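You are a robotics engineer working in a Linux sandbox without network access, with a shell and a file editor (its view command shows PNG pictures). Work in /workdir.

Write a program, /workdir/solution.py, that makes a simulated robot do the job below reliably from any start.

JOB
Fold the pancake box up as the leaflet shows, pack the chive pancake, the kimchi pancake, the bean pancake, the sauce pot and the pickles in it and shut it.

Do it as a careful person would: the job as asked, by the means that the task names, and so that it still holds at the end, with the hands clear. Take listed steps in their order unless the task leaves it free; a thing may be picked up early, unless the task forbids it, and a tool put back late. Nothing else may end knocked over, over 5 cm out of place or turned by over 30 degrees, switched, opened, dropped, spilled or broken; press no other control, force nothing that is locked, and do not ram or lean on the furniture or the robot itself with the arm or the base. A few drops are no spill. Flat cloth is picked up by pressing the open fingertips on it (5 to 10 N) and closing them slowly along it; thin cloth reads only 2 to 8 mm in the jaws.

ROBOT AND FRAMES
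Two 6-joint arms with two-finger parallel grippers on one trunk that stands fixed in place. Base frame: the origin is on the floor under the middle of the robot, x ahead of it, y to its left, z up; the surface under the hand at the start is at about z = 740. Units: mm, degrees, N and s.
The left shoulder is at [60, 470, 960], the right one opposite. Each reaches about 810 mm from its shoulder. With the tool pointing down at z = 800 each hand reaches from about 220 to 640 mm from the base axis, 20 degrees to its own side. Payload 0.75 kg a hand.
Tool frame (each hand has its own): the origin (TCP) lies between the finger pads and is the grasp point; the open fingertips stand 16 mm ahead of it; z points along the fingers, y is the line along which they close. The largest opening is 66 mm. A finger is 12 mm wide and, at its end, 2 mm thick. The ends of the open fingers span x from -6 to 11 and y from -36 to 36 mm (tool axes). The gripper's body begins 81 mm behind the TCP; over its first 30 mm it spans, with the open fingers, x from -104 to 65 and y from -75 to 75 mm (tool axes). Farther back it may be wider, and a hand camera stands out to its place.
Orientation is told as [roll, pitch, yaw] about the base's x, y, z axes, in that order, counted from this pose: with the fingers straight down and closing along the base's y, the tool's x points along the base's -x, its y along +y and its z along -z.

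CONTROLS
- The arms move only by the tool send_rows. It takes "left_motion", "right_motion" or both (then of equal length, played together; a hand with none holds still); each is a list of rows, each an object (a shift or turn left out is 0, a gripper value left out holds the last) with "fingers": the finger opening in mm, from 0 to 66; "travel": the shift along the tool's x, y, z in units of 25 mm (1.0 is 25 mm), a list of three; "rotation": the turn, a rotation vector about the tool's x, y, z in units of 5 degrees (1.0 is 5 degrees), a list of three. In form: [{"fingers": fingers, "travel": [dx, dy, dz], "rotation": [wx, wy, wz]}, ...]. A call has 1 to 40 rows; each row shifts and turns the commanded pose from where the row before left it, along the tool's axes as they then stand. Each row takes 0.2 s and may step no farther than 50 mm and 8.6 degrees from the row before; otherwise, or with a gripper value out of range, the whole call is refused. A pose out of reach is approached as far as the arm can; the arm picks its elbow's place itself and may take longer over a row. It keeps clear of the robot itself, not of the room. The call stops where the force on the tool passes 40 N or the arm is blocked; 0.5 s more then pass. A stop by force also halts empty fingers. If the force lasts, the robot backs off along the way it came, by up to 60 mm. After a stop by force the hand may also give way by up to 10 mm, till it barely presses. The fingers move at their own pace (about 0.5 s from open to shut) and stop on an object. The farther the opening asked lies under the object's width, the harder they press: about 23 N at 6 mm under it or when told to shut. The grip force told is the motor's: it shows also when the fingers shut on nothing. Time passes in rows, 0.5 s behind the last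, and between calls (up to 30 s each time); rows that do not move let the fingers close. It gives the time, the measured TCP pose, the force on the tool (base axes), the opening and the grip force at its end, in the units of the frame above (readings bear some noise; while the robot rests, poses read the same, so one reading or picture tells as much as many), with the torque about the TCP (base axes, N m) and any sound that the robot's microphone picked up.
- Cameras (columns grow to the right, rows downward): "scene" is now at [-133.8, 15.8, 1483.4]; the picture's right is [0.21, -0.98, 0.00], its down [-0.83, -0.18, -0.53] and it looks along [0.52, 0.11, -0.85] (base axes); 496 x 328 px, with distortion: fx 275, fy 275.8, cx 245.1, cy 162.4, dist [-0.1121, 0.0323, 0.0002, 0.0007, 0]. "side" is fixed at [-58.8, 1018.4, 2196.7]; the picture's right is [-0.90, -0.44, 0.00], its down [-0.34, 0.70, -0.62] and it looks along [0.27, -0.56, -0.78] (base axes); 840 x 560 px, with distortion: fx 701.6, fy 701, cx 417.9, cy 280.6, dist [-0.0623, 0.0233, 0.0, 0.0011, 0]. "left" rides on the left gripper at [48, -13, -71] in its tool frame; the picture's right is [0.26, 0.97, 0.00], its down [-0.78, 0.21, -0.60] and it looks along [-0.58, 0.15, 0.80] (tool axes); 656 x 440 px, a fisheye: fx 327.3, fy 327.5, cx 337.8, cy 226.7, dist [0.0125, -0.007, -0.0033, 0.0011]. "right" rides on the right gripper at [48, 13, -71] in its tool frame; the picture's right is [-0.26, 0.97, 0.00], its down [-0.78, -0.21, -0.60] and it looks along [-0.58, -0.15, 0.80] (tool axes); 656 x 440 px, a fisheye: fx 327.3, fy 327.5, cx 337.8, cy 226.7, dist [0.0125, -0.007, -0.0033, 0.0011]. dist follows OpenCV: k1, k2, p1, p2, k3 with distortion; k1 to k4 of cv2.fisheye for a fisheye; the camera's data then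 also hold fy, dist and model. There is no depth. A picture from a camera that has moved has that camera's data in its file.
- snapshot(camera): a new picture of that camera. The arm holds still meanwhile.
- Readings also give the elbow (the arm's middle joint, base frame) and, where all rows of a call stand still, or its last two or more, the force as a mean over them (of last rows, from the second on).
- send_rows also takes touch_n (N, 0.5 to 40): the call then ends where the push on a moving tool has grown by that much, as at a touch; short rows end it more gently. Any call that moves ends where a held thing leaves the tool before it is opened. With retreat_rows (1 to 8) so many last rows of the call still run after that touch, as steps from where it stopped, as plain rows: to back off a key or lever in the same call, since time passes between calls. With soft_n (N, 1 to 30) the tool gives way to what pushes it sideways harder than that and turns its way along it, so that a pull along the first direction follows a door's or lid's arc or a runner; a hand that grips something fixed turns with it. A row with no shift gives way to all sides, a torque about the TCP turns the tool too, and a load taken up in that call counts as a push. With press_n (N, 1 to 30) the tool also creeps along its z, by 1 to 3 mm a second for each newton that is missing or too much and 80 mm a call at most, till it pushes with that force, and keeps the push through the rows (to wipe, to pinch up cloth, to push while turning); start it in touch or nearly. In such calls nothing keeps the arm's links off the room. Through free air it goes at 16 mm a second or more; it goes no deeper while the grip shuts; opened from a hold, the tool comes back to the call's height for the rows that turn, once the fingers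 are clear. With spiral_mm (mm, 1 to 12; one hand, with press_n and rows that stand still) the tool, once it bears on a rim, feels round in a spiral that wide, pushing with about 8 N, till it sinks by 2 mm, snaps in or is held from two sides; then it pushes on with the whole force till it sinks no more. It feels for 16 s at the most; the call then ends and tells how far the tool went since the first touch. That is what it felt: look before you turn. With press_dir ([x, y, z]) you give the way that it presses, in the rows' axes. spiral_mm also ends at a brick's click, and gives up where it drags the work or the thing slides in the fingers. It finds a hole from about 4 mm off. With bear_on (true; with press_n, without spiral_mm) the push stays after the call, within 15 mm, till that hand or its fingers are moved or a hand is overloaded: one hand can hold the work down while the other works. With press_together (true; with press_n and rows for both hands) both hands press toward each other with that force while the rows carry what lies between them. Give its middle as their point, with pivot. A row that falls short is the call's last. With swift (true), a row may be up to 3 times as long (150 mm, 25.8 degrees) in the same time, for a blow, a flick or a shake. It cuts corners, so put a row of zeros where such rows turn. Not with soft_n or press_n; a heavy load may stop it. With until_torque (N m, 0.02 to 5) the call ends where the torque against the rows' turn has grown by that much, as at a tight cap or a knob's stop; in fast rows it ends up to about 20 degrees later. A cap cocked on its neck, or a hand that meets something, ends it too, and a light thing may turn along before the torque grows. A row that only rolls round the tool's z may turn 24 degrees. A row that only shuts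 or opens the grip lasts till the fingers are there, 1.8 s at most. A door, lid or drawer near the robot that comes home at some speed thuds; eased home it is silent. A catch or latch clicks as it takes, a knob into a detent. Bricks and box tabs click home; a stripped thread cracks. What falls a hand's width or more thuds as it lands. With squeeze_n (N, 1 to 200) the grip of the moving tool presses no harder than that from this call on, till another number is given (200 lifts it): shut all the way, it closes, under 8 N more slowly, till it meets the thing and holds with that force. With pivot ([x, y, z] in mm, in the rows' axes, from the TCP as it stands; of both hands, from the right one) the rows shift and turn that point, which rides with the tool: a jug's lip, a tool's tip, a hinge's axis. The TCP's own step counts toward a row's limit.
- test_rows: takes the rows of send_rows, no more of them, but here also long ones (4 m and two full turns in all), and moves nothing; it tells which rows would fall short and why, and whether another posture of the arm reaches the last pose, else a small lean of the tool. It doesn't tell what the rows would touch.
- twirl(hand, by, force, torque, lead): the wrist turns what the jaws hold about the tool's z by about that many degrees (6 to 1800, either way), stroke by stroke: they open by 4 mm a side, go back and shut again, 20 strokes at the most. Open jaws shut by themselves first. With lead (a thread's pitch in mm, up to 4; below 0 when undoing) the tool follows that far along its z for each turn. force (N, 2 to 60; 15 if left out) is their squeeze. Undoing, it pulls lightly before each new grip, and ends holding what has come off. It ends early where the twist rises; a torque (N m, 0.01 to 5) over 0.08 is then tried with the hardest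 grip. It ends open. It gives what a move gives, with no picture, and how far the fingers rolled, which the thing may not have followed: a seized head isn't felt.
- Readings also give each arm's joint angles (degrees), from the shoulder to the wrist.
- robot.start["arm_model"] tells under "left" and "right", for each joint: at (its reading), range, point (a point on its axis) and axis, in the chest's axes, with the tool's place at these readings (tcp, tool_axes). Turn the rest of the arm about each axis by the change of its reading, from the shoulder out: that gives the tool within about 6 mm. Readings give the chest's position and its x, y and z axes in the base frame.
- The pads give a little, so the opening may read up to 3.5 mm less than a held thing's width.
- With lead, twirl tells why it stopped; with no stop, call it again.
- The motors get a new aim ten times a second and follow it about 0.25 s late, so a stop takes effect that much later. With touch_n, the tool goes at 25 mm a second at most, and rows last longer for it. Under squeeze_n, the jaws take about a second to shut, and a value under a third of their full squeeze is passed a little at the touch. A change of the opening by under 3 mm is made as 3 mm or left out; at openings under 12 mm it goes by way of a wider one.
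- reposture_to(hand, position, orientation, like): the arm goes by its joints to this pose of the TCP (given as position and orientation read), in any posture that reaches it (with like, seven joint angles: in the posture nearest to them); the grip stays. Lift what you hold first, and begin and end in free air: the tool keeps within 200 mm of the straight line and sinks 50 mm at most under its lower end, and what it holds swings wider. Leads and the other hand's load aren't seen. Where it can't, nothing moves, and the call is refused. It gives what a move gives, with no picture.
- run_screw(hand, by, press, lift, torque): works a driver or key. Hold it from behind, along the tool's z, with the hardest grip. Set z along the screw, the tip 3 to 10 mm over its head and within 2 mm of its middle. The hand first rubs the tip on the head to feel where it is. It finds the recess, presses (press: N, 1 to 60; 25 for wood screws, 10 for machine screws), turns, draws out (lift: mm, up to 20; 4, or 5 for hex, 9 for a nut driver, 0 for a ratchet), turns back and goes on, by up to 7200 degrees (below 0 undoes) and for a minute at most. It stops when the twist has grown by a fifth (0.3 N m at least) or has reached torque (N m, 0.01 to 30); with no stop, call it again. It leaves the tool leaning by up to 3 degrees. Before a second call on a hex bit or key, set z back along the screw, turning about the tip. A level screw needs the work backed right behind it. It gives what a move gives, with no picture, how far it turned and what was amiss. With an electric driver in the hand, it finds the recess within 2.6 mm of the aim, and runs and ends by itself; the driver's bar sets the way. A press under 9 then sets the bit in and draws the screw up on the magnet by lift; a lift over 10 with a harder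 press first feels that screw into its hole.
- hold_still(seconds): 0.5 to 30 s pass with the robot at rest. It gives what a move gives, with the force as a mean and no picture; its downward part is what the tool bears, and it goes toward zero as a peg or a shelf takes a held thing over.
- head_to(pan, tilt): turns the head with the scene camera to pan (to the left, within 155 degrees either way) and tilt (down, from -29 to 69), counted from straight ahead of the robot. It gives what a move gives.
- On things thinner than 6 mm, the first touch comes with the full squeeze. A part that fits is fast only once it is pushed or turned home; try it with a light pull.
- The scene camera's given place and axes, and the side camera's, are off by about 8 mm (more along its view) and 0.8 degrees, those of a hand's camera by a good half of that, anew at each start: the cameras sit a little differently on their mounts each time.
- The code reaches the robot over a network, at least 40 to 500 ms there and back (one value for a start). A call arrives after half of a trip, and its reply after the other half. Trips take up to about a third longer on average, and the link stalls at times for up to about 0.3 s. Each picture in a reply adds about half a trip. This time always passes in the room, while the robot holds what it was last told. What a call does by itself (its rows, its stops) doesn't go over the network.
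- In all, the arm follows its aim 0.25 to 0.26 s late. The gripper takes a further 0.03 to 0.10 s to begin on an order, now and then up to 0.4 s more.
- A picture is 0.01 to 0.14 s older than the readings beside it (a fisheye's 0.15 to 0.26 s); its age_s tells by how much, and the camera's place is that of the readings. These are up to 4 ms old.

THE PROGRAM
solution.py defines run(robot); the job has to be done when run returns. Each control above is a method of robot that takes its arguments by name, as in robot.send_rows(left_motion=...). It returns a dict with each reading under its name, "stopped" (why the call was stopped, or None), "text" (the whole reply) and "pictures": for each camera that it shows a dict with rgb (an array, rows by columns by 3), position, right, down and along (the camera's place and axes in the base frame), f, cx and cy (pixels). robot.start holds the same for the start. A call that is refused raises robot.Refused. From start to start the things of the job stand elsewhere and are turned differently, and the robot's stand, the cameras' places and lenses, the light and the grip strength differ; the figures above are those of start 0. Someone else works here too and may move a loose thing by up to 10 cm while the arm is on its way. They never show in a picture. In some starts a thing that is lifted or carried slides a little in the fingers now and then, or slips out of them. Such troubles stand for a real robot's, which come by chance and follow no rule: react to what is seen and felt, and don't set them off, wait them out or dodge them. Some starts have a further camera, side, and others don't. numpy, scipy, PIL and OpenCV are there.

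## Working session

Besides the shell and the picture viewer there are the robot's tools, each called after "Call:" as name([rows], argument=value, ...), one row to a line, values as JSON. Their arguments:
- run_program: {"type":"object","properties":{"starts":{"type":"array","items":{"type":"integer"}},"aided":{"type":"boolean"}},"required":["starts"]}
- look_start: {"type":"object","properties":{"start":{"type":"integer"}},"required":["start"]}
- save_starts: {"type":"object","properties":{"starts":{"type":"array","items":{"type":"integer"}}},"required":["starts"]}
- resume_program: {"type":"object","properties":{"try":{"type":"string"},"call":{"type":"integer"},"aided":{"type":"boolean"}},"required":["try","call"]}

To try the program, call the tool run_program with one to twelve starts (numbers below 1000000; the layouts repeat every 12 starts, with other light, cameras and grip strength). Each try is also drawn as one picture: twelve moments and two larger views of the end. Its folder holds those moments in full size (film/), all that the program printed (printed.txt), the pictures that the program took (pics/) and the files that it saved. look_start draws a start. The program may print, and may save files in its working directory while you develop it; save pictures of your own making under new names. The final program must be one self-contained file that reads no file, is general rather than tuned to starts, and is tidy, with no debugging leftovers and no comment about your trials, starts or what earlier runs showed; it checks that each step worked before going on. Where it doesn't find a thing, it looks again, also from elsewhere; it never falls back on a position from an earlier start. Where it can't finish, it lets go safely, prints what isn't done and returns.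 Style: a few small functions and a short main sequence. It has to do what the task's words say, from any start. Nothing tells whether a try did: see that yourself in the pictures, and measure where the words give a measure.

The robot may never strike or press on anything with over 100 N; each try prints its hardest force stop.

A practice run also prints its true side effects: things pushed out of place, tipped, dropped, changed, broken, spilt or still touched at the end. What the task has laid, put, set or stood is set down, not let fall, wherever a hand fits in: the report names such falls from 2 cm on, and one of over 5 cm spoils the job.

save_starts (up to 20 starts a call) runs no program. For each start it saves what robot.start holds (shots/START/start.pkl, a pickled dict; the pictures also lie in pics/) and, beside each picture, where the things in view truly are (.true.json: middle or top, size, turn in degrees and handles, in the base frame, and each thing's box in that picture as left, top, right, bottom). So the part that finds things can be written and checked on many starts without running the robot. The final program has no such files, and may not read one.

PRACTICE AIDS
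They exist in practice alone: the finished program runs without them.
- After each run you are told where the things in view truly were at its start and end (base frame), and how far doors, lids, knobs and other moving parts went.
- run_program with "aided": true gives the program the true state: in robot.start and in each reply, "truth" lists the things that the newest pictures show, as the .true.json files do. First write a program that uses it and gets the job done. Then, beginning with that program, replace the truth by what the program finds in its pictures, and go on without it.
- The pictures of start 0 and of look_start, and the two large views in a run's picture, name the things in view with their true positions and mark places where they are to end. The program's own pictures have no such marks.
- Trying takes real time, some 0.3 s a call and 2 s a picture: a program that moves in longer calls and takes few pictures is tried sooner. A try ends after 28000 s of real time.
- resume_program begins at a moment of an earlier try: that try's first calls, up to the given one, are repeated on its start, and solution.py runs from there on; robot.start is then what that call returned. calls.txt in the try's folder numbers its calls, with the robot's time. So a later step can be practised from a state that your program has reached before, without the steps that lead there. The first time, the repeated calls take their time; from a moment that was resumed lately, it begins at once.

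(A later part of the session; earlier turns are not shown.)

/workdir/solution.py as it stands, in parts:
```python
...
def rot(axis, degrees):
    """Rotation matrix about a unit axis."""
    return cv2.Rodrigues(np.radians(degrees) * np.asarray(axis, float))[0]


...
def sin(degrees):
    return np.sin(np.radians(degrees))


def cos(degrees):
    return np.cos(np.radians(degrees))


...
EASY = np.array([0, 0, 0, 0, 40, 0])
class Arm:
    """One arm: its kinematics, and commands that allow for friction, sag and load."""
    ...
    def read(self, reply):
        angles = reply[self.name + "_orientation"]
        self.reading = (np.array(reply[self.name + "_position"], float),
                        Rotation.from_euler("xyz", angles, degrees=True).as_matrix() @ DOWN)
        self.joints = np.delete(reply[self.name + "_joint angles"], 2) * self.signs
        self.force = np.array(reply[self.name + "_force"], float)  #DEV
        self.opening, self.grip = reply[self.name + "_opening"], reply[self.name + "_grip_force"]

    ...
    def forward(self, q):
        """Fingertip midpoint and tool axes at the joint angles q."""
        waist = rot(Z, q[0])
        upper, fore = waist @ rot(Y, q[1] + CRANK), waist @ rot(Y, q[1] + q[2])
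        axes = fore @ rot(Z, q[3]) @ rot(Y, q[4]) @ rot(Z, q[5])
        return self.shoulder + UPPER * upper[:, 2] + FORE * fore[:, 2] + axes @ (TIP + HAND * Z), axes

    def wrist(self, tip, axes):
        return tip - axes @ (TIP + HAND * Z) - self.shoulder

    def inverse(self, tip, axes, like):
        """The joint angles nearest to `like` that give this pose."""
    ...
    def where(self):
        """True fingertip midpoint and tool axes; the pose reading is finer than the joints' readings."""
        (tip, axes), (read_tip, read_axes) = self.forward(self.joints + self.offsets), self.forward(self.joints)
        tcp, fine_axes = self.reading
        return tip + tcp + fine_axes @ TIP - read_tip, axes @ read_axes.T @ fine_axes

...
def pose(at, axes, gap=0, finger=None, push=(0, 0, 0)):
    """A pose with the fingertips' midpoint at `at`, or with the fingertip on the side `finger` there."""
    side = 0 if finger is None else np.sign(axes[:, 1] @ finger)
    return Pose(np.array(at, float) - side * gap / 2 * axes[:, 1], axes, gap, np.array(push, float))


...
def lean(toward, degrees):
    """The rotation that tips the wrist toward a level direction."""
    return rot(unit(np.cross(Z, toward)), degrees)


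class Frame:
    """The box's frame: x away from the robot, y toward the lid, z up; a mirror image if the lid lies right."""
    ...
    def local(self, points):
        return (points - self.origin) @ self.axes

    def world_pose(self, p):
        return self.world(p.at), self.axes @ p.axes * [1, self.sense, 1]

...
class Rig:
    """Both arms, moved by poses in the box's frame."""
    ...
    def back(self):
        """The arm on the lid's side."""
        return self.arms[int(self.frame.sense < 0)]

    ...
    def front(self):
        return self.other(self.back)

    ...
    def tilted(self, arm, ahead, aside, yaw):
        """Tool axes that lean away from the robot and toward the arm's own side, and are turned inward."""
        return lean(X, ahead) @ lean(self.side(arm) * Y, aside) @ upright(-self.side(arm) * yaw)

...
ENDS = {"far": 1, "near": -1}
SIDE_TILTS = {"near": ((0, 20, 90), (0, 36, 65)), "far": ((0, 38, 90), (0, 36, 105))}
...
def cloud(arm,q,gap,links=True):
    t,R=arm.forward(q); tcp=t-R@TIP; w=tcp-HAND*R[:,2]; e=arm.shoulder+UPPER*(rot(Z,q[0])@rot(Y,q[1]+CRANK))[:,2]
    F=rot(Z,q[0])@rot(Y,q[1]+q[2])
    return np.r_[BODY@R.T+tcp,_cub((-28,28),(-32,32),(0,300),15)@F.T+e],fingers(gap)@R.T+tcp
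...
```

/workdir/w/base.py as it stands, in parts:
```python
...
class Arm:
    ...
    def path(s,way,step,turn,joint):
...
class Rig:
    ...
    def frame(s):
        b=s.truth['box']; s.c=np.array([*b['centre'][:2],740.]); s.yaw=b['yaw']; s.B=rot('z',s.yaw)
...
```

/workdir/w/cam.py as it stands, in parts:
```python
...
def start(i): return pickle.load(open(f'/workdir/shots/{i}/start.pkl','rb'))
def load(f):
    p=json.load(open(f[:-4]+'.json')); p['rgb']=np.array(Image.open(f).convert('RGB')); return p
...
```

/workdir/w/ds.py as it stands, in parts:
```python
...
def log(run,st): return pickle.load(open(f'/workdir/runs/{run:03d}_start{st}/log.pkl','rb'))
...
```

```bash
cd /workdir/w; cat dev.py mk.py; cat ly.py; cat nt.sh; ls ../runs | tail -12; ls ../runs/052_start124
```

```text
import pickle, base64, zlib
KEEP=globals().get('KEEP',False)
from scipy.spatial import cKDTree
np.set_printoptions(precision=1,suppress=True,linewidth=190)
SHORT=lambda n:n.replace('pancake box','').strip().replace(' ','') or 'box'
def _cub(x,y,z,d=9):
    g=np.stack(np.meshgrid(*[np.linspace(a,b,int(abs(b-a)/d)+2) for a,b in(x,y,z)],indexing='ij'),-1); m=np.ones(g.shape[:3],bool); m[1:-1,1:-1,1:-1]=0; return g[m]
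BODY=np.r_[_cub((-20,20),(-77,77),(-100,-73)),_cub((20,67),(-30,30),(-93,-72)),_cub((-110,-40),(-22,22),(-138,-92)),_cub((-38,25),(-35,35),(-225,-100))]
def fingers(gap):
    out=[]
    for z in np.linspace(16.4,-73,24):
        x0=np.interp(-z,[-16.4,50,73],[-1,-26,-20]); x1=np.interp(-z,[-16.4,35,50,73],[9.3,20,29,20]); y0=(16.4-z)*.088; y1=np.interp(-z,[-16.4,10,35,57],[2,13,22,26])
        for x in np.linspace(x0,x1,7):
            out+=[(x,s*(gap/2+y0),z) for s in(1,-1)]+[(4+(x-4)*.4,s*(gap/2+y1),z) for s in(1,-1)]
    return np.array(out)
def cloud(arm,q,gap,links=True):
    t,R=arm.forward(q); tcp=t-R@TIP; w=tcp-HAND*R[:,2]; e=arm.shoulder+UPPER*(rot(Z,q[0])@rot(Y,q[1]+CRANK))[:,2]
    F=rot(Z,q[0])@rot(Y,q[1]+q[2])
    return np.r_[BODY@R.T+tcp,_cub((-28,28),(-32,32),(0,300),15)@F.T+e],fingers(gap)@R.T+tcp
def f0(v): return ','.join(f'{x:.0f}' for x in np.round(v)+0.)
def small(v): return {**v.picture,'rgb':cv2.imencode('.jpg',v.picture['rgb'],[cv2.IMWRITE_JPEG_QUALITY,94,cv2.IMWRITE_JPEG_SAMPLING_FACTOR,0x111111])[1]},v.origin,v.axes
_hand_view=hand_view
def hand_view(rig,arm):
    v=_hand_view(rig,arm)
    if rig.step in('clear','chive','kimchi','bean','sauce','pickles'): rig.views.append(dict(n=rig.n,step=rig.step,arm=arm.name,view=small(v),true={k:(rig.mapped(np.array(t['centre'])),t['yaw']+rig.stand[2],t['centre'][2]) for k,t in rig.truth.items() if 'box' not in t['name']}))
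    return v
class Dev(Rig):
    fine=0
    def __init__(s,robot):
        super().__init__(robot); s.truth={}; s.fresh=set(); s.log=[]; s.n=0; s.worst={}; s.looks=[]; s.views=[]; s.known={}; s.recent={}; s.told={}; s.stand=None; s.step=''; s.mock=type(robot).__name__=='Mock'; s.note(robot.start)
    def __getstate__(s): return {k:v for k,v in s.__dict__.items() if k not in('robot','log','looks','mock','views')}
    def note(s,r):
        if 'truth' in r: s.fresh=set()
        for t in r.get('truth',[]):
            n=SHORT(t['name'])
            if n=='box': s.tsense=np.sign(cos(t['yaw']))
            s.truth[n]=t; s.fresh.add(n)
        if 't' in r: s.t=r['t']; s.recent={}
        if 'truth' in r: s.recent.update(s.trueangles()); s.known.update(s.recent)
        s.log.append({**{k:v for k,v in r.items() if k!='pictures' or KEEP},'n':s.n,'step':s.step,'aim':[a.aim for a in s.arms],'q':[a.joints+a.offsets for a in s.arms]})
        for l in r.get('text','').split('\n'):
            if l and not l.startswith(('t:','left','right','chest','head','stopped','taken','stops so')) and 'picture' not in l and s.n>6: s.out('   ',s.n,l)
    def call(s,control,**k):
        if (type(s.robot).__name__=='Mock'): s.robot.rig=s
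        r=super().call(control,**k); s.n+=1; s.note(r)
        if r.get('stopped'): s.out('  STOP',s.n,r['stopped'][:90])
        return r
    def low(s,key,v,lim):
        if v<lim: s.worst[key]=min(v,s.worst.get(key,1e9))
    def play(s,plans,wait=1,**k):
        if (type(s.robot).__name__=='Mock'):
          for i in range(max(map(len,plans.values()))):
            cl=[]
            for a in s.arms:
                q,gap,_=plans[a][min(i,len(plans[a])-1)] if a in plans else (a.aim,a.gap,0)
                b,f=cloud(a,q,gap); c=np.r_[b,f]; cl.append(c); n='B' if a is s.back else 'F'
                if a not in plans: continue
                s.low(n+'reach',600-np.linalg.norm(a.wrist(*a.forward(q))),15); s.low(n+'q2',70-q[1],4); s.low(n+'q4',175-abs(q[3]),15); s.low(n+'q5',min(126-q[4],q[4]+105),6); s.low(n+'q6',175-abs(q[5]),10); s.low(n+'sing',abs(q[4]),6)
                s.low(n+'table',b[:,2].min()-740,15); s.low(n+'plat',np.hypot(np.maximum(c[:,0]-175,0),np.maximum(c[:,2]-833,0)).min(),45)
                s.low(n+'card',cKDTree(s.frame.world(walls(s.angles))).query(b)[0].min(),10)
                s.low(n+'leaf',np.min(np.where((abs(c[:,1])<330)&(c[:,2]<1020),615+(c[:,2]-740)*.4-c[:,0],99)),10)
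            s.low('hands',cKDTree(cl[0]).query(cl[1],distance_upper_bound=40)[0].min(),25)
        if s.fine and not s.mock:
            n=max(map(len,plans.values()))
            for i in range(0,n,s.fine): super().play({a:p[i:i+s.fine] or p[-1:] for a,p in plans.items()},wait*(i+s.fine>=n),**k)
            return
        return super().play(plans,wait,**k)
    def anchor(s):
        if not s.truth: return
        b=s.truth['box']; s.stand=(s.frame.origin.copy(),np.array(b['centre']),atan(-s.frame.axes[0,1],s.frame.axes[1,1])-b['yaw'])
    def mapped(s,c): return s.stand[0]+rot(Z,s.stand[2])@(c-s.stand[1])*[1,1,0]
    def trueframe(s):
        b=s.truth['box']; return Frame(s.mapped(b['centre']),rot(Z,b['yaw']+s.stand[2])@Y)
    def trueangles(s):
        out={}
        for k in s.fresh:
            if 'now' in s.truth[k]:
                n=s.truth[k]['name'][12:].replace('lid ','').replace(' wall','').replace('wall ','')
                for a,b in(('far','right' if s.tsense>0 else 'left'),('near','left' if s.tsense>0 else 'right')): n=n.replace(b,a)
                out[n]=s.truth[k]['now']
        return out
    def before(s): s.prior=(s.frame.origin,s.frame.axes[:,1]),dict(s.angles)
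    def truly(s,views,unsure,agree=None):
        if s.mock: s.say('look') if s.worst else None; return 999
        if agree is None: s.before()
        rec=dict(step=s.step,n=s.n,views=[small(v) for v in views],unsure=unsure,agree=agree,prior=s.prior[0],angles=s.prior[1],got=((s.frame.origin,s.frame.axes[:,1]),dict(s.angles)),q=[(a.joints+a.offsets,a.opening) for a in s.arms]); s.looks.append(rec)
        if agree is None: return
        seen=s.recent if s.truth else {}
        s.say(f'look[{agree}] '+' '.join(f'{k}={v:.0f}'+(f'/{seen[k]:.0f}' if k in seen else '') for k,v in s.angles.items() if k in unsure or k=='back' and 'lid' in unsure or k not in('top','inner') and abs(v-seen.get(k,v))>4))
        if not s.truth: return agree
        f=s.trueframe(); rec.update(frame=(f.origin,f.axes[:,1]),true=dict(s.known),seen=dict(s.recent),truth=dict(s.truth))
        if np.linalg.norm(f.origin-s.frame.origin)>5: s.out('  WRONG frame')
        for k in unsure:
            if k!='lid' and abs(seen.get(k,s.angles[k])-s.angles[k])>6: s.out('  WRONG',k)
        return agree
    def say(s,tag,arm=None):
        o=[f'{s.n} {tag}']
        if arm: a,r=s.aimed(arm),s.reached(arm); o+=['e',f0(r.at-a.at),'P',f0(a.push),'F',f0(arm.force@s.frame.axes),f'g{arm.opening:.0f}']
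        if s.stand:
            f=s.trueframe(); d=[*s.frame.local(f.origin)[:2],atan(*(f.axes[:,0]@s.frame.axes)[1::-1]),s.truth['box']['tilt']]
            if max(map(abs,d))>1.5 and not s.mock: o+=['box',f0(d)]
        if s.worst: o+=['!!',s.step]+[f'{k}:{v:.0f}' for k,v in s.worst.items()]
        s.worst={}; s.out(*o)
    def out(s,*o):
        if s.mock: print(*o)
        else: print(*o,file=open('notes.txt','a'))
    def mark(s,name):
        s.say(f'== {name} t={s.t:.0f}'); pickle.dump((s.n,{**s.__getstate__(),'arms':[a.__dict__ for a in s.arms],'frame':s.frame.__dict__,'foods':{f.name:v for f,v in s.foods.items()},'packed':[f.name for f in s.packed]}),open(f'ck_{name}.pkl','wb'))
def run(robot):
    g=Dev(robot); todo=STEPS
    if RESUME:
        name,blob=RESUME; d=pickle.loads(zlib.decompress(base64.b64decode(blob)))[1]
        for a,v in zip(g.arms,d.pop('arms')): a.__dict__.update(v)
        g.frame.__dict__.update(d.pop('frame')); g.__dict__.update(d); g.foods={f:g.foods[f.name] for f in FOODS if f.name in g.foods}; g.packed=[f for f in FOODS if f.name in g.packed]; todo=STEPS[[f[0] for f in STEPS].index(name)+1:]
    try:
        for name,f,*args in todo:
            g.step=name; f(g,*args); g.mark(name)
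            if name==UNTIL: break
    except Trouble as e: g.say(f'TROUBLE {e}'); print(g.step,'TROUBLE',e); g.let_go()
    finally: pickle.dump(g.log,open('log.pkl','wb')); pickle.dump(g.looks,open('looks.pkl','wb')); pickle.dump(g.views,open('views.pkl','wb'))
# mk.py steps.py [resume=run:name] [until=name] [dry=7,0]
import zlib,sys,base64,glob,pickle,os
a=dict(x.split('=') for x in sys.argv[2:]); res=None
if 'resume' in a:
    r,n=a['resume'].split(':'); f=glob.glob(f'/workdir/runs/{r}*/ck_{n}.pkl')[0]; res=(n,base64.b64encode(zlib.compress(open(f,'rb').read()))); print('resume',f.split('/')[-2],'call',pickle.load(open(f,'rb'))[0])
src=''.join(open(f).read() for f in ['core.py','rig.py','box.py','see.py','room.py','eyes.py','fold.py','pack.py',*sys.argv[1].split('+'),'dev.py'])+f'\nRESUME={res!r}\nUNTIL={a.get("until")!r}\n'
open('../solution.py','w').write(src)
if 'dry' in a:
    sys.path.insert(0,'/workdir'); import solution as S, numpy as np, json
    os.makedirs('/tmp/dry',exist_ok=True); os.chdir('/tmp/dry')
    class Mock:
        rig=None; wide=2
        class Refused(Exception): pass
        def __init__(s,i):
            s.start=pickle.load(open(f'/workdir/shots/{i}/start.pkl','rb')); s.start['truth']=json.load(open(f'/workdir/shots/{i}/pics/000_scene.true.json'))['things']; s.r={k:v for k,v in s.start.items() if k not in('pictures','text')}; s.r['stopped']=None
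        def put(s,a,q,gap):
            t,R=a.forward(q); s.r.update({a.name+'_position':t-R@S.TIP,a.name+'_orientation':S.Rotation.from_matrix(R@S.DOWN).as_euler('xyz',degrees=True),a.name+'_joint angles':np.insert(q*a.signs,2,0),a.name+'_opening':gap,a.name+'_grip_force':3*(gap>a.gap)})
        def send_rows(s,**k):
            if 'squeeze_n' in k: s.wide=46 if k['squeeze_n']<20 else 2
            for a in s.rig.arms:
                s.put(a,a.aim-a.offsets,max(a.gap,s.wide))
                for r in k.get(a.name+'_motion',[]):
                    s.r['t']+=.2
                    if np.linalg.norm(r['travel'])>2 or np.linalg.norm(r['rotation'])>1.72: print('REFUSED',s.rig.n,np.linalg.norm(r['travel'])*25,np.linalg.norm(r['rotation'])*5)
            return dict(s.r,heard='click'*int(min(a.push[2] for a in s.rig.arms)<-25))
        def reposture_to(s,hand,position,orientation,like):
            return dict(s.r)
        def __getattr__(s,n): return lambda **k:dict(s.r)
    def calibrate(g):
        S.head_view(g); b=g.truth['box']; g.frame=S.Frame(b['centre'],S.rot(S.Z,b['yaw'])@S.Y); g.table=S.PLAN[(abs(S.PLAN[...,0]-445)<150)&(abs(S.PLAN[...,1])<560)]; return True
    def spot(g,food,floor=0,beside=0):
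        t=g.truth[S.SHORT(food.name)]
        if g.step=='clear' and g.n<13+int(a.get('long',0)): return None
        return (*g.foods.get(food,(np.array([*t['centre'][:2],740.]),t['yaw'])),0)
    S.examine=lambda *a:99; S.calibrate=calibrate; S.spot=spot; S.hand_view=lambda g,arm:g; S.raw_view=lambda g,c:S.View({},S.X,S.DOWN)
    for i in eval('np.r_['+a['dry']+']'): print('--- start',i); S.run(Mock(i))
from ds import *
import os
for run in eval(sys.argv[1]):
  for d in sorted(glob.glob(f'../runs/{run:03d}_start*')):
    s=int(d.split('start')[1])
    if not os.path.exists(d+'/log.pkl'): continue
    L=log(run,s); N={int(l.split()[0]):l.split() for l in open(d+'/notes.txt') if l[0].isdigit() and l.split()[1] in('in','lift')}; o=[]; st=None
    for i,r in enumerate(L):
        if r['n'] in N and r['step'] in sys.argv[2].split(','):
            sense=s%12 in(7,10); n={'nside':'left side' if sense else 'right side','fside':'right side' if sense else 'left side','front':'front wall','back':'back wall'}[r['step']]
            a=lambda r:next((f"{t['now']:.0f}" for t in r['truth'] if t['name'][12:]==n),'?'); w=N[r['n']]
            o.append((f"\n   {r['step']}: " if r['step']!=st else '')+(f"in {w[3]} F{w[7]}" if w[1]=='in' else f"lift {w[3]} {a(r)}>{a(L[i+1])};")); st=r['step']
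    print(run,s,*o)
# nt.sh RUN START from to [grep -v pattern]
awk "/$3/,/$4/" ../runs/0$1_start$2/notes.txt | grep -vE "left the tool|${5:-zzzz}" | sed -E 's/ P 0,0,0//; s/(far|near) (back|front) ear=-[0-9\/-]+ //g; s/array|np.float64//g; s/ +/ /g' | cut -c1-95 | tr '\n' ';'; echo
046_start110
047_start110
048_start120
048_start121
048_start123
048_start124
048_start128
048_start129
049_start123
049_start129
051_start128
052_start124
calls.txt
ck_fside.pkl
ck_pinned.pkl
film
film.png
log.pkl
looks.pkl
notes.txt
pics
printed.txt
solution.py
views.pkl
```

```bash
cd /workdir/w; cat ds.py; cat lF.py; cat lg.py | head -40; cat ../runs/052_start124/notes.txt | cut -c1-120
```

```text
import pickle,glob,numpy as np,cv2,sys,time
from PIL import Image
np.set_printoptions(precision=1,suppress=True,linewidth=190)
def log(run,st): return pickle.load(open(f'/workdir/runs/{run:03d}_start{st}/log.pkl','rb'))
def sheet(ims,cols,f='/workdir/w/a.png',scale=1):
    h=max(i.shape[0] for i in ims); w=max(i.shape[1] for i in ims); rows=-(-len(ims)//cols)
    a=np.zeros((rows*h,cols*w,3),np.uint8)
    for k,i in enumerate(ims): a[k//cols*h:k//cols*h+i.shape[0],k%cols*w:k%cols*w+i.shape[1]]=i if i.ndim==3 else i[...,None]
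    if scale!=1: a=cv2.resize(a,None,fx=scale,fy=scale,interpolation=cv2.INTER_AREA if scale<1 else cv2.INTER_CUBIC)
    Image.fromarray(a).save(f)
def truths(L): return {t['name']:t for r in L for t in r.get('truth',[])}
from ds import *
run=int(sys.argv[1])
for s in eval(sys.argv[2]):
    M={}
    for r in log(run,s):
        if 'left_force' in r:
            for h in('left','right'):
                f=np.array(r[h+'_force']); k=r['step']+h[0].upper()
                if np.linalg.norm(f)>max(22,np.linalg.norm(M.get(k,0))): M[k]=f
    print(s,*[f"{k} {','.join('%.0f'%x for x in v)}" for k,v in M.items()],sep='; ')
from ds import *
# lg.py run start from to : truth angles per call
L=log(int(sys.argv[1]),int(sys.argv[2]))
for r in L:
    if int(sys.argv[3])<=r['n']<=int(sys.argv[4]): print(r['n'],r.get('t'),*[f"{t['name'][12:].replace(' ','')}={t['now']:.0f}" for t in r.get('truth',[]) if 'now' in t and (len(sys.argv)<6 or any(k in t['name'] for k in sys.argv[5].split(',')))])
138 place 98 2.4
142 drag e -3,6,0 P -6,0,-13 F 9,0,10 g0 box 13,1,0,0
142 drag e 2,-7,1 P -6,0,-13 F 8,1,11 g0 box 13,1,0,0
146 look[291] near front ear=-23/-36 near back ear=-23/-36
146 place 12 0.4
150 drag e -4,2,0 P -6,-1,-13 F 7,-2,8 g0
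150 drag e -3,-4,1 P -6,-1,-13 F 9,5,8 g0
154 look[280] near front ear=-24/-36 near back ear=-23/-36
154 place 0 0.5
159 look[158] near back ear=-23/-36
159 == pinned t=346
159 == pinned t=346
182 in e 1,2,1 P -17,0,-2 F 11,1,6 g66
188 lift e -1,4,-4 P -17,0,1 F 8,5,0 g66
208 in e -2,1,1 P -17,0,-2 F 8,3,7 g66
220 lift e -2,4,-4 P -17,0,-3 F 8,3,4 g66 box -4,0,3,0
229 == fside t=424 box -3,0,3,0
```

```bash
cd /workdir/w; cat > lr.py <<'E'
# lr.py run start ck from to hinge : per-call finger position (box frame), force, hinge angle
import sys; sys.path.insert(0,'/workdir/w')
from ds import *
import importlib.util
run,st,ck,a,b,hinge=sys.argv[1:7]; d=f'/workdir/runs/{int(run):03d}_start{st}'
sp=importlib.util.spec_from_file_location('S',d+'/solution.py'); S=importlib.util.module_from_spec(sp); sys.modules['S']=S; sp.loader.exec_module(S)
L=log(int(run),int(st)); C=pickle.load(open(f'{d}/ck_{ck}.pkl','rb'))[1]
F=S.Frame([400,0],S.Y); F.__dict__.update(C['frame'])
which=sys.argv[7] if len(sys.argv)>7 else 'back'
i=int(F.sense<0) if which=='back' else int(F.sense>0)
arm=S.Arm(('left','right')[i],L[0]); arm.offsets=C['arms'][i]['offsets']
stand=C['stand']
for r in L:
    if int(a)<=r['n']<=int(b) and 'left_position' in r:
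        arm.read(r); tip,ax=arm.where(); t=[x for x in r['truth'] if x['name']=='pancake box']
        TF=S.Frame(stand[0]+S.rot(S.Z,stand[2])@(np.array(t[0]['centre'])-stand[1])*[1,1,0],S.rot(S.Z,t[0]['yaw']+stand[2])@S.Y) if t else F
        tips=[TF.local(tip+s*arm.opening/2*ax[:,1]) for s in(1,-1)]; low=min(tips,key=lambda p:-abs(p[:2]).max())
        at,aa=arm.forward(r['aim'][i]); e=(tip-at)@F.axes
        print(r['n'],'tip',low,'e',e,'F',arm.force@F.axes,*[f"{x['name'][12:]}={x['now']:.1f}" for x in r['truth'] if x['name'][12:] in hinge.split(',')], f"tilt {t[0]['tilt']:.1f}" if t else '')
E
export OMP_NUM_THREADS=1; python3 lr.py 52 124 pinned 170 229 "left side"
```

```text
170 tip [151.6  51.6   6.3] e [-2.1  1.  -3.1] F [-5.2  3.3  2.4] left side=0.0 tilt 0.0
171 tip [151.   51.8   4. ] e [-2.5  1.1 -3.7] F [-3.2  2.8  3. ] left side=0.0 tilt 0.0
172 tip [151.   51.7   4. ] e [-2.1  1.1 -2.1] F [-1.7  2.8  5.6] left side=0.0 tilt 0.0
173 tip [151.1  51.7   3.9] e [-1.7  1.2 -0.6] F [-3.8  4.8  9.3] left side=0.0 tilt 0.0
174 tip [151.2  51.8   4. ] e [-1.3  1.2  1.2] F [-3.3  4.1  9.6] left side=0.0 tilt 0.0
175 tip [151.1  51.9   4.1] e [-0.2  1.5  1. ] F [ 7.2 -1.8  2.5] left side=0.0 tilt 0.0
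176 tip [151.   51.9   4. ] e [0.8 1.6 0.9] F [10.7 -4.2 -1.1] left side=0.0 tilt 0.0
177 tip [148.7  51.8   3.8] e [0.1 1.6 0.6] F [12.2 -4.5 -1.5] left side=0.0 tilt 0.0
178 tip [148.5  51.9   3.8] e [1.4 1.7 0.5] F [11.6 -3.  -1.5] left side=0.0 tilt 0.0
179 tip [148.2  51.8   3.8] e [1.1 1.8 0.5] F [4.2 2.  5.2] left side=0.0 tilt 0.0
180 tip [148.2  51.9   3.9] e [1.1 2.  0.5] F [4.7 3.7 7.4] left side=0.0 tilt 0.0
181 tip [148.6  52.    4.3] e [1.5 2.1 0.9] F [8.8 2.6 6.8] left side=0.0 tilt 0.0
182 tip [148.5  52.1   4.3] e [1.3 2.4 0.8] F [10.9  1.4  6.1] left side=0.1 tilt 0.0
183 tip [149.3  50.2   4.2] e [ 0.2  3.1 -0. ] F [11.6  2.   3.3] left side=0.1 tilt 0.0
184 tip [148.6  50.6   4.3] e [-0.4  3.3 -0.9] F [9.8 3.8 1.8] left side=0.2 tilt 0.0
185 tip [148.6  50.7   4.3] e [-0.3  3.3 -2.2] F [13.7  0.3  1.1] left side=0.2 tilt 0.0
186 tip [148.5  52.    4.8] e [-1.3  4.6 -2.5] F [9.3 3.6 0.2] left side=0.9 tilt 0.0
187 tip [148.4  51.8   5.3] e [-1.3  4.5 -3. ] F [9.  3.2 0.8] left side=1.6 tilt 0.0
188 tip [148.3  51.8   5.8] e [-1.2  4.4 -3.7] F [7.9 4.5 0.5] left side=2.0 tilt 0.0
189 tip [148.2  52.    5.3] e [-1.4  4.6 -3.3] F [17.3 -2.9 -2. ] left side=1.5 tilt 0.0
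190 tip [148.2  52.4   4.2] e [-1.5  4.8 -3.8] F [18.7 -4.  -3.2] left side=0.2 tilt 0.0
191 tip [148.2  52.3   4.2] e [-1.5  4.6 -3.1] F [14.7 -3.8 -4.4] left side=0.2 tilt 0.0
192 tip [148.3  52.4   4.2] e [-1.5  4.5 -2.6] F [12.2 -3.1 -1.2] left side=0.2 tilt 0.0
193 tip [148.3  52.3   4.2] e [-1.5  4.4 -2. ] F [4.2 2.6 1.4] left side=0.2 tilt 0.0
194 tip [148.8  51.8   4.3] e [-1.   3.7 -1.2] F [-4.4  5.8  4.7] left side=0.2 tilt 0.0
195 tip [149.2  49.2   4.2] e [-0.8  1.4 -1. ] F [-6.2  2.9  2.9] left side=0.2 tilt 0.0
196 tip [152.   47.    4.6] e [-1.4 -0.7 -0.6] F [-7.9  5.5  2.4] left side=0.2 tilt 0.0
197 tip [155.   46.4   4.8] e [-1.8 -1.3 -0.4] F [-9.1  5.2  3.3] left side=0.2 tilt 0.0
198 tip [155.8  46.5   4.1] e [-0.7 -1.1 -0.5] F [ 9.5 -5.8 -3.1] left side=0.2 tilt 0.0
199 tip [155.8  46.6   4.3] e [-0.4 -1.   0.5] F [ 9.5 -6.2 -3.3] left side=0.2 tilt 0.0
200 tip [155.6  46.6   4. ] e [-0.4 -0.8  0.6] F [10.3 -6.5 -2.9] left side=0.2 tilt 0.0
201 tip [154.1  47.6   4.1] e [-0.4 -0.   0.8] F [10.1 -5.3 -1.6] left side=0.2 tilt 0.0
202 tip [152.3  47.6   4. ] e [-0.7  0.1  0.9] F [10.6 -4.2 -0.6] left side=0.2 tilt 0.0
203 tip [149.7  47.6   4. ] e [-1.7  0.   0.9] F [10.3 -2.8 -1.1] left side=0.2 tilt 0.0
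204 tip [148.4  47.6   4.1] e [-1.6  0.1  0.9] F [ 8.7 -3.6 -2. ] left side=0.2 tilt 0.0
205 tip [148.2  47.7   4.1] e [-1.8  0.4  0.9] F [2.2 4.2 5.8] left side=0.2 tilt 0.0
206 tip [148.3  47.8   4. ] e [-1.7  0.6  0.8] F [6.6 3.1 6.7] left side=0.2 tilt 0.0
207 tip [148.2  47.6   4.1] e [-1.8  0.4  0.8] F [7.6 3.  7.3] left side=0.2 tilt 0.0
208 tip [148.2  47.6   4.3] e [-1.9  0.7  0.9] F [8.2 3.2 6.6] left side=0.2 tilt 0.0
209 tip [149.4  45.6   4.2] e [-2.4  1.3 -1.5] F [10.   0.7  4. ] left side=0.3 tilt 0.0
210 tip [148.9  47.    4.4] e [-3.6  2.3 -3.3] F [9.3 5.2 1.1] left side=0.7 tilt 0.0
211 tip [148.8  47.4   7.7] e [-3.4  2.8 -2.4] F [7.4 4.1 1.3] left side=4.4 tilt 0.0
212 tip [148.9  47.5   9.6] e [-2.9  3.  -3.1] F [7.1 4.9 0.8] left side=6.8 tilt 0.0
213 tip [148.6  47.4  11.8] e [-2.5  2.6 -3.2] F [6.1 5.  1.4] left side=9.5 tilt 0.0
214 tip [148.1  47.7  14.6] e [-2.3  2.8 -2.7] F [7.4 3.7 1. ] left side=12.9 tilt 0.0
215 tip [147.5  47.7  16.3] e [-2.1  2.8 -3.4] F [7.4 5.1 0.1] left side=14.9 tilt 0.0
216 tip [146.7  48.2  18. ] e [-2.1  3.3 -4.1] F [7.3 5.4 1. ] left side=16.8 tilt 0.0
217 tip [147.2  45.8  19.8] e [-2.4  3.7 -4.7] F [7.4 4.  1.4] left side=18.5 tilt 0.0
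218 tip [146.2  45.9  22.7] e [-2.2  3.8 -3.9] F [9.  3.2 1.2] left side=22.3 tilt 0.0
219 tip [145.2  46.1  24.4] e [-1.9  3.8 -4.4] F [8.1 3.8 2.3] left side=24.6 tilt 0.0
220 tip [144.2  46.2  26.6] e [-1.5  4.2 -4.3] F [7.5 3.4 4.1] left side=27.4 tilt 0.0
221 tip [122.6  32.5  23. ] e [-23.4 -10.1  -4.2] F [ 7.8 -3.9 -2.3] left side=8.6 tilt 0.0
222 tip [110.   22.2  18.4] e [-35.9 -20.2  -6. ] F [10.1 -6.7 -4.9] left side=8.6 tilt 0.0
223 tip [117.8  24.5  16.9] e [-29.8 -18.   -5. ] F [ 8.3 -5.3 -4.9] left side=8.6 tilt 0.0
224 tip [126.6  27.8  16. ] e [-22.4 -14.6  -3.7] F [-8.8  4.7  2.7] left side=8.6 tilt 0.0
225 tip [135.3  32.   14.2] e [-15.2 -10.4  -3.2] F [-9.   5.5  2.3] left side=8.6 tilt 0.0
226 tip [144.2  34.3  13.4] e [-7.6 -7.9 -1.7] F [ 0.6 -0.3  1.1] left side=7.9 tilt 0.0
227 tip [153.3  39.9  12.8] e [-0.  -2.5  0.1] F [-8.6  5.5  2.9] left side=7.5 tilt 0.0
228 tip [155.1  39.1  13. ] e [-1.6 -3.1  0.3] F [-10.1   5.2   2.4] left side=7.5 tilt 0.0
229 tip [158.6  39.6  12.5] e [-1.7 -2.5 -0.2] F [-10.    5.4   2.9] left side=7.5 tilt 0.0
```

```bash
cd /workdir/w; export OMP_NUM_THREADS=1; python3 ly.py 44,45,48 nside,fside; diff bak45/fold.py fold.py | grep -A25 "def pry" | head -60; grep -A18 "def pry" bak45/fold.py; grep "pry(" bak45/fold.py
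```

```text
44 0 
   nside: in 1,1,1 F-8,-1,1 lift 29,13,5 0>0; in 1,0,1 F-8,-3,1 lift 28,15,4 5>5; 
   fside: in 1,2,1 F7,3,5 lift -34,-19,-6 4>4;
45 101 
   nside: in 1,0,2 F-15,2,4 lift -1,1,-2 31>11; 
   fside: in 1,5,1 F10,3,6 lift 3,6,-2 31>9;
45 103 
   nside: in 1,0,1 F-12,-1,1 lift 4,2,0 34>10; 
   fside: in 2,2,0 F9,2,4 lift 1,4,0 34>13;
45 104 
   nside: in 0,-1,2 F-12,0,2 lift 0,0,0 0>0; in 41,12,10 F4,-5,-5 lift 39,17,8 -0>-0; in 42,12,10 F2,-3,-5 lift 39,16,7 -0>-0; in 0,-3,2 F-10,0,-1 lift 5,0,1 34>12; 
   fside: in 2,3,2 F11,3,9 lift 0,0,1 0>0; in 2,4,2 F8,5,7 lift 3,6,-4 28>8;
45 106 
   nside: in -5,-2,0 F-13,1,0 lift 35,20,4 4>4; in 5,2,1 F-11,0,1 lift 12,3,3 47>22; 
   fside: in 0,4,0 F9,4,5 lift -1,6,0 34>12;
45 108 
   nside: in 1,2,0 F-13,0,2 lift -1,2,-2 31>11; 
   fside: in 0,4,1 F14,0,4 lift 1,6,-2 32>10;
45 110 
   nside: in 1,0,1 F-11,-2,0 lift -1,0,0 34>14; 
   fside: in 1,3,0 F10,3,5 lift 0,4,1 36>12;
48 120 
   nside: in 2,4,1 F-10,-4,-1 lift 5,5,-2 4>1; in 7,8,1 F-9,-1,0 lift 5,8,-4 30>12; 
   fside: in 0,5,0 F11,2,4 lift -3,7,-3 3>0; in -3,4,1 F8,3,6 lift -3,5,0 34>11;
48 121 
   nside: in 0,0,0 F-13,1,3 lift 6,2,-2 4>1; in 8,3,1 F-11,0,1 lift 6,3,-2 33>14; 
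   fside: in 0,2,0 F10,3,5 lift -1,4,-4 3>0; in -1,2,0 F7,6,6 lift -43,-22,-12 6>6;
48 123
48 124 
   nside: in 2,2,1 F-11,-1,0 lift 6,3,0 6>1; in 7,5,1 F-7,-4,-3 lift 11,6,0 41>18; 
   fside: in 1,3,1 F11,2,5 lift -1,5,-2 4>0; in -2,2,1 F8,3,8 lift -45,-22,-13 0>0; in 1,3,1 F9,1,7 lift -2,4,-2 4>0; in -2,2,1 F8,4,8 lift -48,-21,-13 1>1;
48 128 
   nside: in 0,0,2 F-12,-3,0 lift 8,3,0 6>1; in 8,3,1 F-7,-5,-2 lift 13,7,1 44>20; 
   fside: in 1,4,1 F11,2,6 lift -2,6,-3 3>0; in -2,4,1 F8,5,8 lift -1,5,-3 29>9;
48 129
< def prying(hinge, out, length, axes, lift, push):
<     """Poses that press an open finger on a flat panel's edge, lift it by friction, and let it go."""
---
> def pry(rig, arm, hinge, out, length, axes, lift, push, heights):
>     """Press an open finger on a flat panel's edge and lift it by friction, so that a fingertip then fits under it."""
91,101c101,103
<     return ([finger(r + 7, 10, 10), finger(r + 6, 0, 10, 0, -3), finger(r, 0, 10, 0.4 * push, -3), finger(r, 0, 12, push, -2)],
<             [finger(r * cos(a), r * sin(a), 12 + a / 3, push, lift * min(a / 18, 1) - push * sin(a)) for a in range(6, 37, 6)],
<             [finger(r * cos(25), r * sin(25), 20, 0.6 * push), finger(r, r * sin(12), 20), finger(r + 7, r * sin(12), 20)])
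< 
< 
< def pry(rig, arm, *panel):
<     """Bend a flat panel just enough that a fingertip fits under it."""
<     touch, lift, release = prying(*panel)
<     rig.approach(arm, touch[0])
<     for _ in range(3):
<         work(rig, arm, *touch[1:], step=2)
---
>     rig.approach(arm, finger(r + 7, 10, 10), 0 if rig.fine else 110)
>     for top in heights:
>         work(rig, arm, finger(r + 6, 0, 10, 0, -3), finger(r, 0, 10, 0.4 * push, -3), finger(r, 0, 12, push, -2), step=2)
103c105,106
<         work(rig, arm, *lift, step=5, wait=3)
---
>         work(rig, arm, *[finger(r * cos(a), r * sin(a), 12 + a / 3, push, lift * min(a / 18, 1) - push * sin(a))
>                          for a in np.linspace(0, top, 7)[1:]], step=5, wait=3)
105,109c108,109
<         slipped = (rig.reached(arm).at - lift[-1].at) @ lift[-1].push > 0.45 * arm.push @ arm.compliance() @ arm.push
<         rig.say(f'slip {(rig.reached(arm).at - lift[-1].at) @ lift[-1].push / (arm.push @ arm.compliance() @ arm.push):.2f}')  #DEV
<         work(rig, arm, *release, step=5)
<         if not slipped:
<             return
---
>         work(rig, arm, finger(r * cos(0.7 * top), r * sin(0.7 * top), 12 + top / 4.5, 0.6 * push),
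>              *[finger(reach, r * sin(top / 3), 12 + top / 4.5) for reach in (r, r + 7)], step=5)
139c139
<             pry(rig, arm, 101.5 * out + 50 * Y, out, 48.2, rig.tilted(arm, *SIDE_TILTS[end][0]), 7, 17)
def prying(hinge, out, length, axes, lift, push):
    """Poses that press an open finger on a flat panel's edge, lift it by friction, and let it go."""
    def finger(reach, z, slope, inward=0, upward=0):
        return pose(hinge + reach * out + (z + heel(axes)) * Z, lean(out, slope) @ axes, 66, out, upward * Z - inward * out)
    r = length - 1
    return ([finger(r + 7, 10, 10), finger(r + 6, 0, 10, 0, -3), finger(r, 0, 10, 0.4 * push, -3), finger(r, 0, 12, push, -2)],
            [finger(r * cos(a), r * sin(a), 12 + a / 3, push, lift * min(a / 18, 1) - push * sin(a)) for a in range(6, 37, 6)],
            [finger(r * cos(25), r * sin(25), 20, 0.6 * push), finger(r, r * sin(12), 20), finger(r + 7, r * sin(12), 20)])


def pry(rig, arm, *panel):
    """Bend a flat panel just enough that a fingertip fits under it."""
    touch, lift, release = prying(*panel)
    rig.approach(arm, touch[0])
    for _ in range(3):
        work(rig, arm, *touch[1:], step=2)
        rig.say('in', arm)  #DEV
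        work(rig, arm, *lift, step=5, wait=3)
        rig.say('lift', arm)  #DEV
        slipped = (rig.reached(arm).at - lift[-1].at) @ lift[-1].push > 0.45 * arm.push @ arm.compliance() @ arm.push
        rig.say(f'slip {(rig.reached(arm).at - lift[-1].at) @ lift[-1].push / (arm.push @ arm.compliance() @ arm.push):.2f}')  #DEV
        work(rig, arm, *release, step=5)
        if not slipped:
            return


def on_edge(hinge, out, length, axes, angle, force, hug):
    """An open finger under a panel's edge at this angle, pushing it on with `force` and toward its crease with `hug`."""
    along, onward = cos(angle) * out + sin(angle) * Z, cos(angle) * Z - sin(angle) * out
def pry(rig, arm, *panel):
            pry(rig, arm, 101.5 * out + 50 * Y, out, 48.2, rig.tilted(arm, *SIDE_TILTS[end][0]), 7, 17)
        pry(rig, arm, -96.5 * Y, -Y, 100.5, DOWN, 3.3, 9 + extra / 4)
        pry(rig, arm, 96.5 * Y, Y, 271.5, DOWN, 1.2, 7 + extra / 3)
```

```bash
cd /workdir/w; grep -A22 "^def prying" ../runs/045_start101/solution.py | cut -c1-170; grep "  pry(" ../runs/045_start101/solution.py;  grep "  pry(" ../runs/044_start0/solution.py
```

```text
def prying(hinge, out, length, axes, lift, push):
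    """Poses that press an open finger on a flat panel's edge, lift it by friction, and let it go."""
    def finger(reach, z, slope, inward=0, upward=0):
        return pose(hinge + reach * out + (z + heel(axes)) * Z, lean(out, slope) @ axes, 66, out, upward * Z - inward * out)
    r = length - 1
    return ([finger(r + 7, 10, 10), finger(r + 6, 0, 10, 0, -3), finger(r, 0, 10, 0.4 * push, -3), finger(r, 0, 12, push, -2)],
            [finger(r * cos(a), r * sin(a), 12 + a / 3, push, lift * min(a / 18, 1) - push * sin(a)) for a in range(6, 37, 6)],
            [finger(r * cos(25), r * sin(25), 20, 0.6 * push), finger(r, r * sin(12), 20), finger(r + 7, r * sin(12), 20)])


def pry(rig, arm, *panel):
    """Bend a flat panel just enough that a fingertip fits under it."""
    touch, lift, release = prying(*panel)
    rig.approach(arm, touch[0])
    for _ in range(3):
        work(rig, arm, *touch[1:], step=2)
        rig.say('in', arm)  #DEV
        work(rig, arm, *lift, step=5, wait=3)
        rig.say('lift', arm)  #DEV
        slipped = (rig.reached(arm).at - lift[-1].at) @ lift[-1].push > 0.45 * arm.push @ arm.compliance() @ arm.push
        rig.say(f'slip {(rig.reached(arm).at - lift[-1].at) @ lift[-1].push / (arm.push @ arm.compliance() @ arm.push):.2f}')  #DEV
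        work(rig, arm, *release, step=5)
        if not slipped:
            pry(rig, arm, 101.5 * out + 50 * Y, out, 48.2, rig.tilted(arm, *SIDE_TILTS[end][0]), 7, 17)
        pry(rig, arm, -96.5 * Y, -Y, 100.5, DOWN, 3.3, 9 + extra / 4)
        pry(rig, arm, 96.5 * Y, Y, 271.5, DOWN, 1.2, 7 + extra / 3)
            pry(rig, arm, 101.5 * out + 50 * Y, out, 48.2, rig.tilted(arm, *SIDE_TILTS[end][0]), 7, 13.3)
        pry(rig, arm, -96.5 * Y, -Y, 100.5, DOWN, 3.3, 6.5 + extra / 3)
        pry(rig, arm, 96.5 * Y, Y, 271.5, DOWN, 1.2, 7 + extra / 3)
```

```bash
cd /workdir/w; export OMP_NUM_THREADS=1; cat dry.sh; cat > /tmp/r.py <<'E'
import sys,pickle; sys.path.insert(0,'/workdir'); import solution as S, numpy as np
from solution import *
class R: start=pickle.load(open('/workdir/shots/0/start.pkl','rb'))
g=Rig(R)
for end,xs in(('far',(370,355,345)),('near',(460,))):
 for x in xs:
  g.frame=Frame([x,0],-Y); out=ENDS[end]*X
  for tilt in((38,45) if end=='far' else (20,30)):
    o=[]
    for y in(50,35,20,10,0):
        ax=g.tilted(g.back,0,tilt,90); r=47.2; m=[];cl=[];pl=[]
        for a in(0,18,36):
            p=pose(101.5*out+y*Y+r*cos(a)*out+(r*sin(a)+3)*Z,lean(out,12+a/3)@ax,66,out); w=g.frame.world_pose(p); m.append(np.linalg.norm(g.back.wrist(*w)))
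            c=np.vstack(cloud(g.back,g.back.inverse(*w,EASY),66)); h=g.frame.world_pose(pose([35*ENDS[end],0,6],g.tilted(g.front,*SIDE_TILTS[end][1]))); d=np.vstack(cloud(g.front,g.front.inverse(*h,EASY),0))
            cl.append(cKDTree(c).query(d)[0].min()); pl.append(np.hypot(np.maximum(c[:,0]-175,0),np.maximum(c[:,2]-833,0)).min())
        o.append(f'y{y}: reach {max(m):.0f} gap {min(cl):.0f} plat {min(pl):.0f}')
    print(end,x,tilt,*o,sep=' | ')
E
python3 /tmp/r.py
```

```text
python3 mk.py "$@" 2>&1 | grep -E '!!|REF|---|resume|Error|line|TROUB|== shut' | sed 's/ e 0,0,0.*!!/ !!/; s/(array.*!!/!!/'
far | 370 | 38 | y50: reach 570 gap 66 plat 224 | y35: reach 577 gap 55 plat 214 | y20: reach 585 gap 43 plat 202 | y10: reach 591 gap 36 plat 192 | y0: reach 597 gap 28 plat 181
far | 370 | 45 | y50: reach 554 gap 66 plat 231 | y35: reach 562 gap 55 plat 226 | y20: reach 570 gap 44 plat 216 | y10: reach 575 gap 36 plat 209 | y0: reach 580 gap 30 plat 202
far | 355 | 38 | y50: reach 557 gap 66 plat 233 | y35: reach 565 gap 55 plat 226 | y20: reach 573 gap 43 plat 216 | y10: reach 579 gap 36 plat 208 | y0: reach 584 gap 28 plat 199
far | 355 | 45 | y50: reach 541 gap 66 plat 232 | y35: reach 549 gap 55 plat 228 | y20: reach 557 gap 44 plat 222 | y10: reach 562 gap 36 plat 219 | y0: reach 568 gap 30 plat 214
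far | 345 | 38 | y50: reach 548 gap 66 plat 224 | y35: reach 556 gap 55 plat 224 | y20: reach 565 gap 43 plat 223 | y10: reach 570 gap 36 plat 216 | y0: reach 576 gap 28 plat 208
far | 345 | 45 | y50: reach 533 gap 66 plat 222 | y35: reach 540 gap 55 plat 222 | y20: reach 548 gap 44 plat 222 | y10: reach 554 gap 36 plat 220 | y0: reach 560 gap 30 plat 216
near | 460 | 20 | y50: reach 425 gap 36 plat 63 | y35: reach 437 gap 32 plat 63 | y20: reach 450 gap 23 plat 63 | y10: reach 459 gap 14 plat 63 | y0: reach 467 gap 5 plat 63
near | 460 | 30 | y50: reach 400 gap 53 plat 64 | y35: reach 412 gap 46 plat 64 | y20: reach 424 gap 32 plat 64 | y10: reach 432 gap 23 plat 64 | y0: reach 440 gap 13 plat 64
```

```bash
cd /workdir/w; for d in ../runs/04[458]_start*; do echo -n "$(basename $d): "; awk '/== clear/,/== fside/' $d/notes.txt | grep -E " (arc|held) |look.*side=" | sed -E 's/ box .*//; s/ F .*//; s/(far|near) (back|front) ear=[0-9\/-]+ ?//g; s/^[0-9]+ //' | tr '\n' ';'; echo; done
```

```text
044_start0: 
045_start101: arc e -4,-1,1 P 4,0,-8;held e -2,-1,-3 P 6,0,-11;look[148] near side=91/90 ;arc e 1,-1,8 P -4,0,-8;held e -5,0,-2 P -6,0,-11;look[101] far side=91/92 ;
045_start103: arc e -3,-4,1 P 4,0,-8;held e -2,-4,-1 P 6,0,-10;look[139] near side=86/86 ;arc e 2,-3,7 P -4,0,-8;held e -2,-3,2 P -6,0,-11;look[109] far side=88/88;
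045_start104: arc e 4,11,-11 P 4,0,-8;held e 4,11,-11 P 4,0,-8;look[23] near side=88/-0 ;arc e -26,-6,-18 P 4,0,-8;held e -26,-6,-18 P 4,0,-8;look[61] near side=48/42 ;arc e -3,1,2 P 4,0,-8;held e 0,2,-3 P 5,0,-10;look[138] near side=91/91 ;arc e -17,3,-11 P -4,0,-8;held e -17,3,-11 P -4,0,-8;look[51] far side=100/-0 ;arc e 3,3,6 P -4,0,-8;held e -4,3,-3 P -7,0,-13;look[101] far side=93/93 ;
045_start106: arc e -27,-10,-11 P 4,0,-8;held e -26,-8,-14 P 5,0,-10;look[32] near side=62/43 ;arc e -2,0,2 P 4,0,-8;held e 1,0,-2 P 5,0,-10;look[147] near side=89/89 ;arc e 0,-1,6 P -4,0,-8;held e -3,0,0 P -6,0,-11;look[107] far side=89/89 ;
045_start108: arc e -9,-4,0 P 4,0,-8;held e -7,-4,-3 P 6,0,-11;look[122] near side=87/86 ;arc e 0,-1,7 P -4,0,-8;held e -2,-1,2 P -6,0,-11;look[162] far side=87/87 ;
045_start110: arc e -5,-3,1 P 4,0,-8;held e -3,-3,-2 P 6,0,-11;look[141] near side=89/89;arc e 2,0,6 P -4,0,-8;held e -3,1,-3 P -6,0,-11;look[159] far side=91/91 ;
048_start120: arc e -5,-3,0 P 4,0,-8;held e -4,-3,-1 P 7,0,-12;look[128] near side=84/82 ;arc e -1,4,4 P 4,0,-8;held e 2,4,-2 P 5,0,-11;look[137] near side=94/94 ;arc e -1,0,6 P -4,0,-8;held e -4,1,2 P -6,0,-11;look[133] far side=87/87 ;
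048_start121: arc e -5,-4,0 P 4,0,-8;held e -4,-3,-1 P 6,0,-10;look[126] near side=84/82 ;arc e 1,0,5 P 4,0,-8;held e 4,0,-1 P 5,0,-11;look[124] near side=95/94 ;arc e 5,0,4 P -4,0,-8;held e 1,0,-1 P -7,0,-13;look[117] far side=87/86 ;
048_start123: 
048_start124: arc e -24,-5,-11 P 4,0,-8;held e -24,-5,-13 P 5,0,-9;look[141] near side=48/46 ;arc e -2,3,2 P 4,0,-8;held e 1,3,-4 P 5,0,-10;look[147] near side=93/92 ;arc e -19,4,-13 P -4,0,-8;held e -19,4,-13 P -4,0,-8;look[135] far side=72/0 ;arc e -14,3,-13 P -4,0,-8;held e -14,3,-13 P -4,0,-8;look[140] far side=76/0 ;arc e -16,1,-12 P -3,0,-8;held e -16,1,-12 P -3,0,-8;look[140] far side=75/0 ;arc e -14,3,-11 P -3,0,-9;held e -14,3,-11 P -3,0,-9;look[145] far side=0/0 ;arc e -15,0,-14 P -4,0,-8;held e -15,0,-14 P -4,0,-8;look[130] far side=3/3 ;
048_start128: arc e -25,-8,-12 P 4,0,-8;held e -24,-8,-12 P 5,0,-9;look[125] near side=45/44 ;arc e -1,2,4 P 4,0,-8;held e 3,2,-2 P 6,0,-11;look[135] near side=93/92 ;arc e 1,0,7 P -4,0,-8;held e -5,0,-4 P -7,0,-13;look[98] far side=93/93 ;
048_start129: 
```

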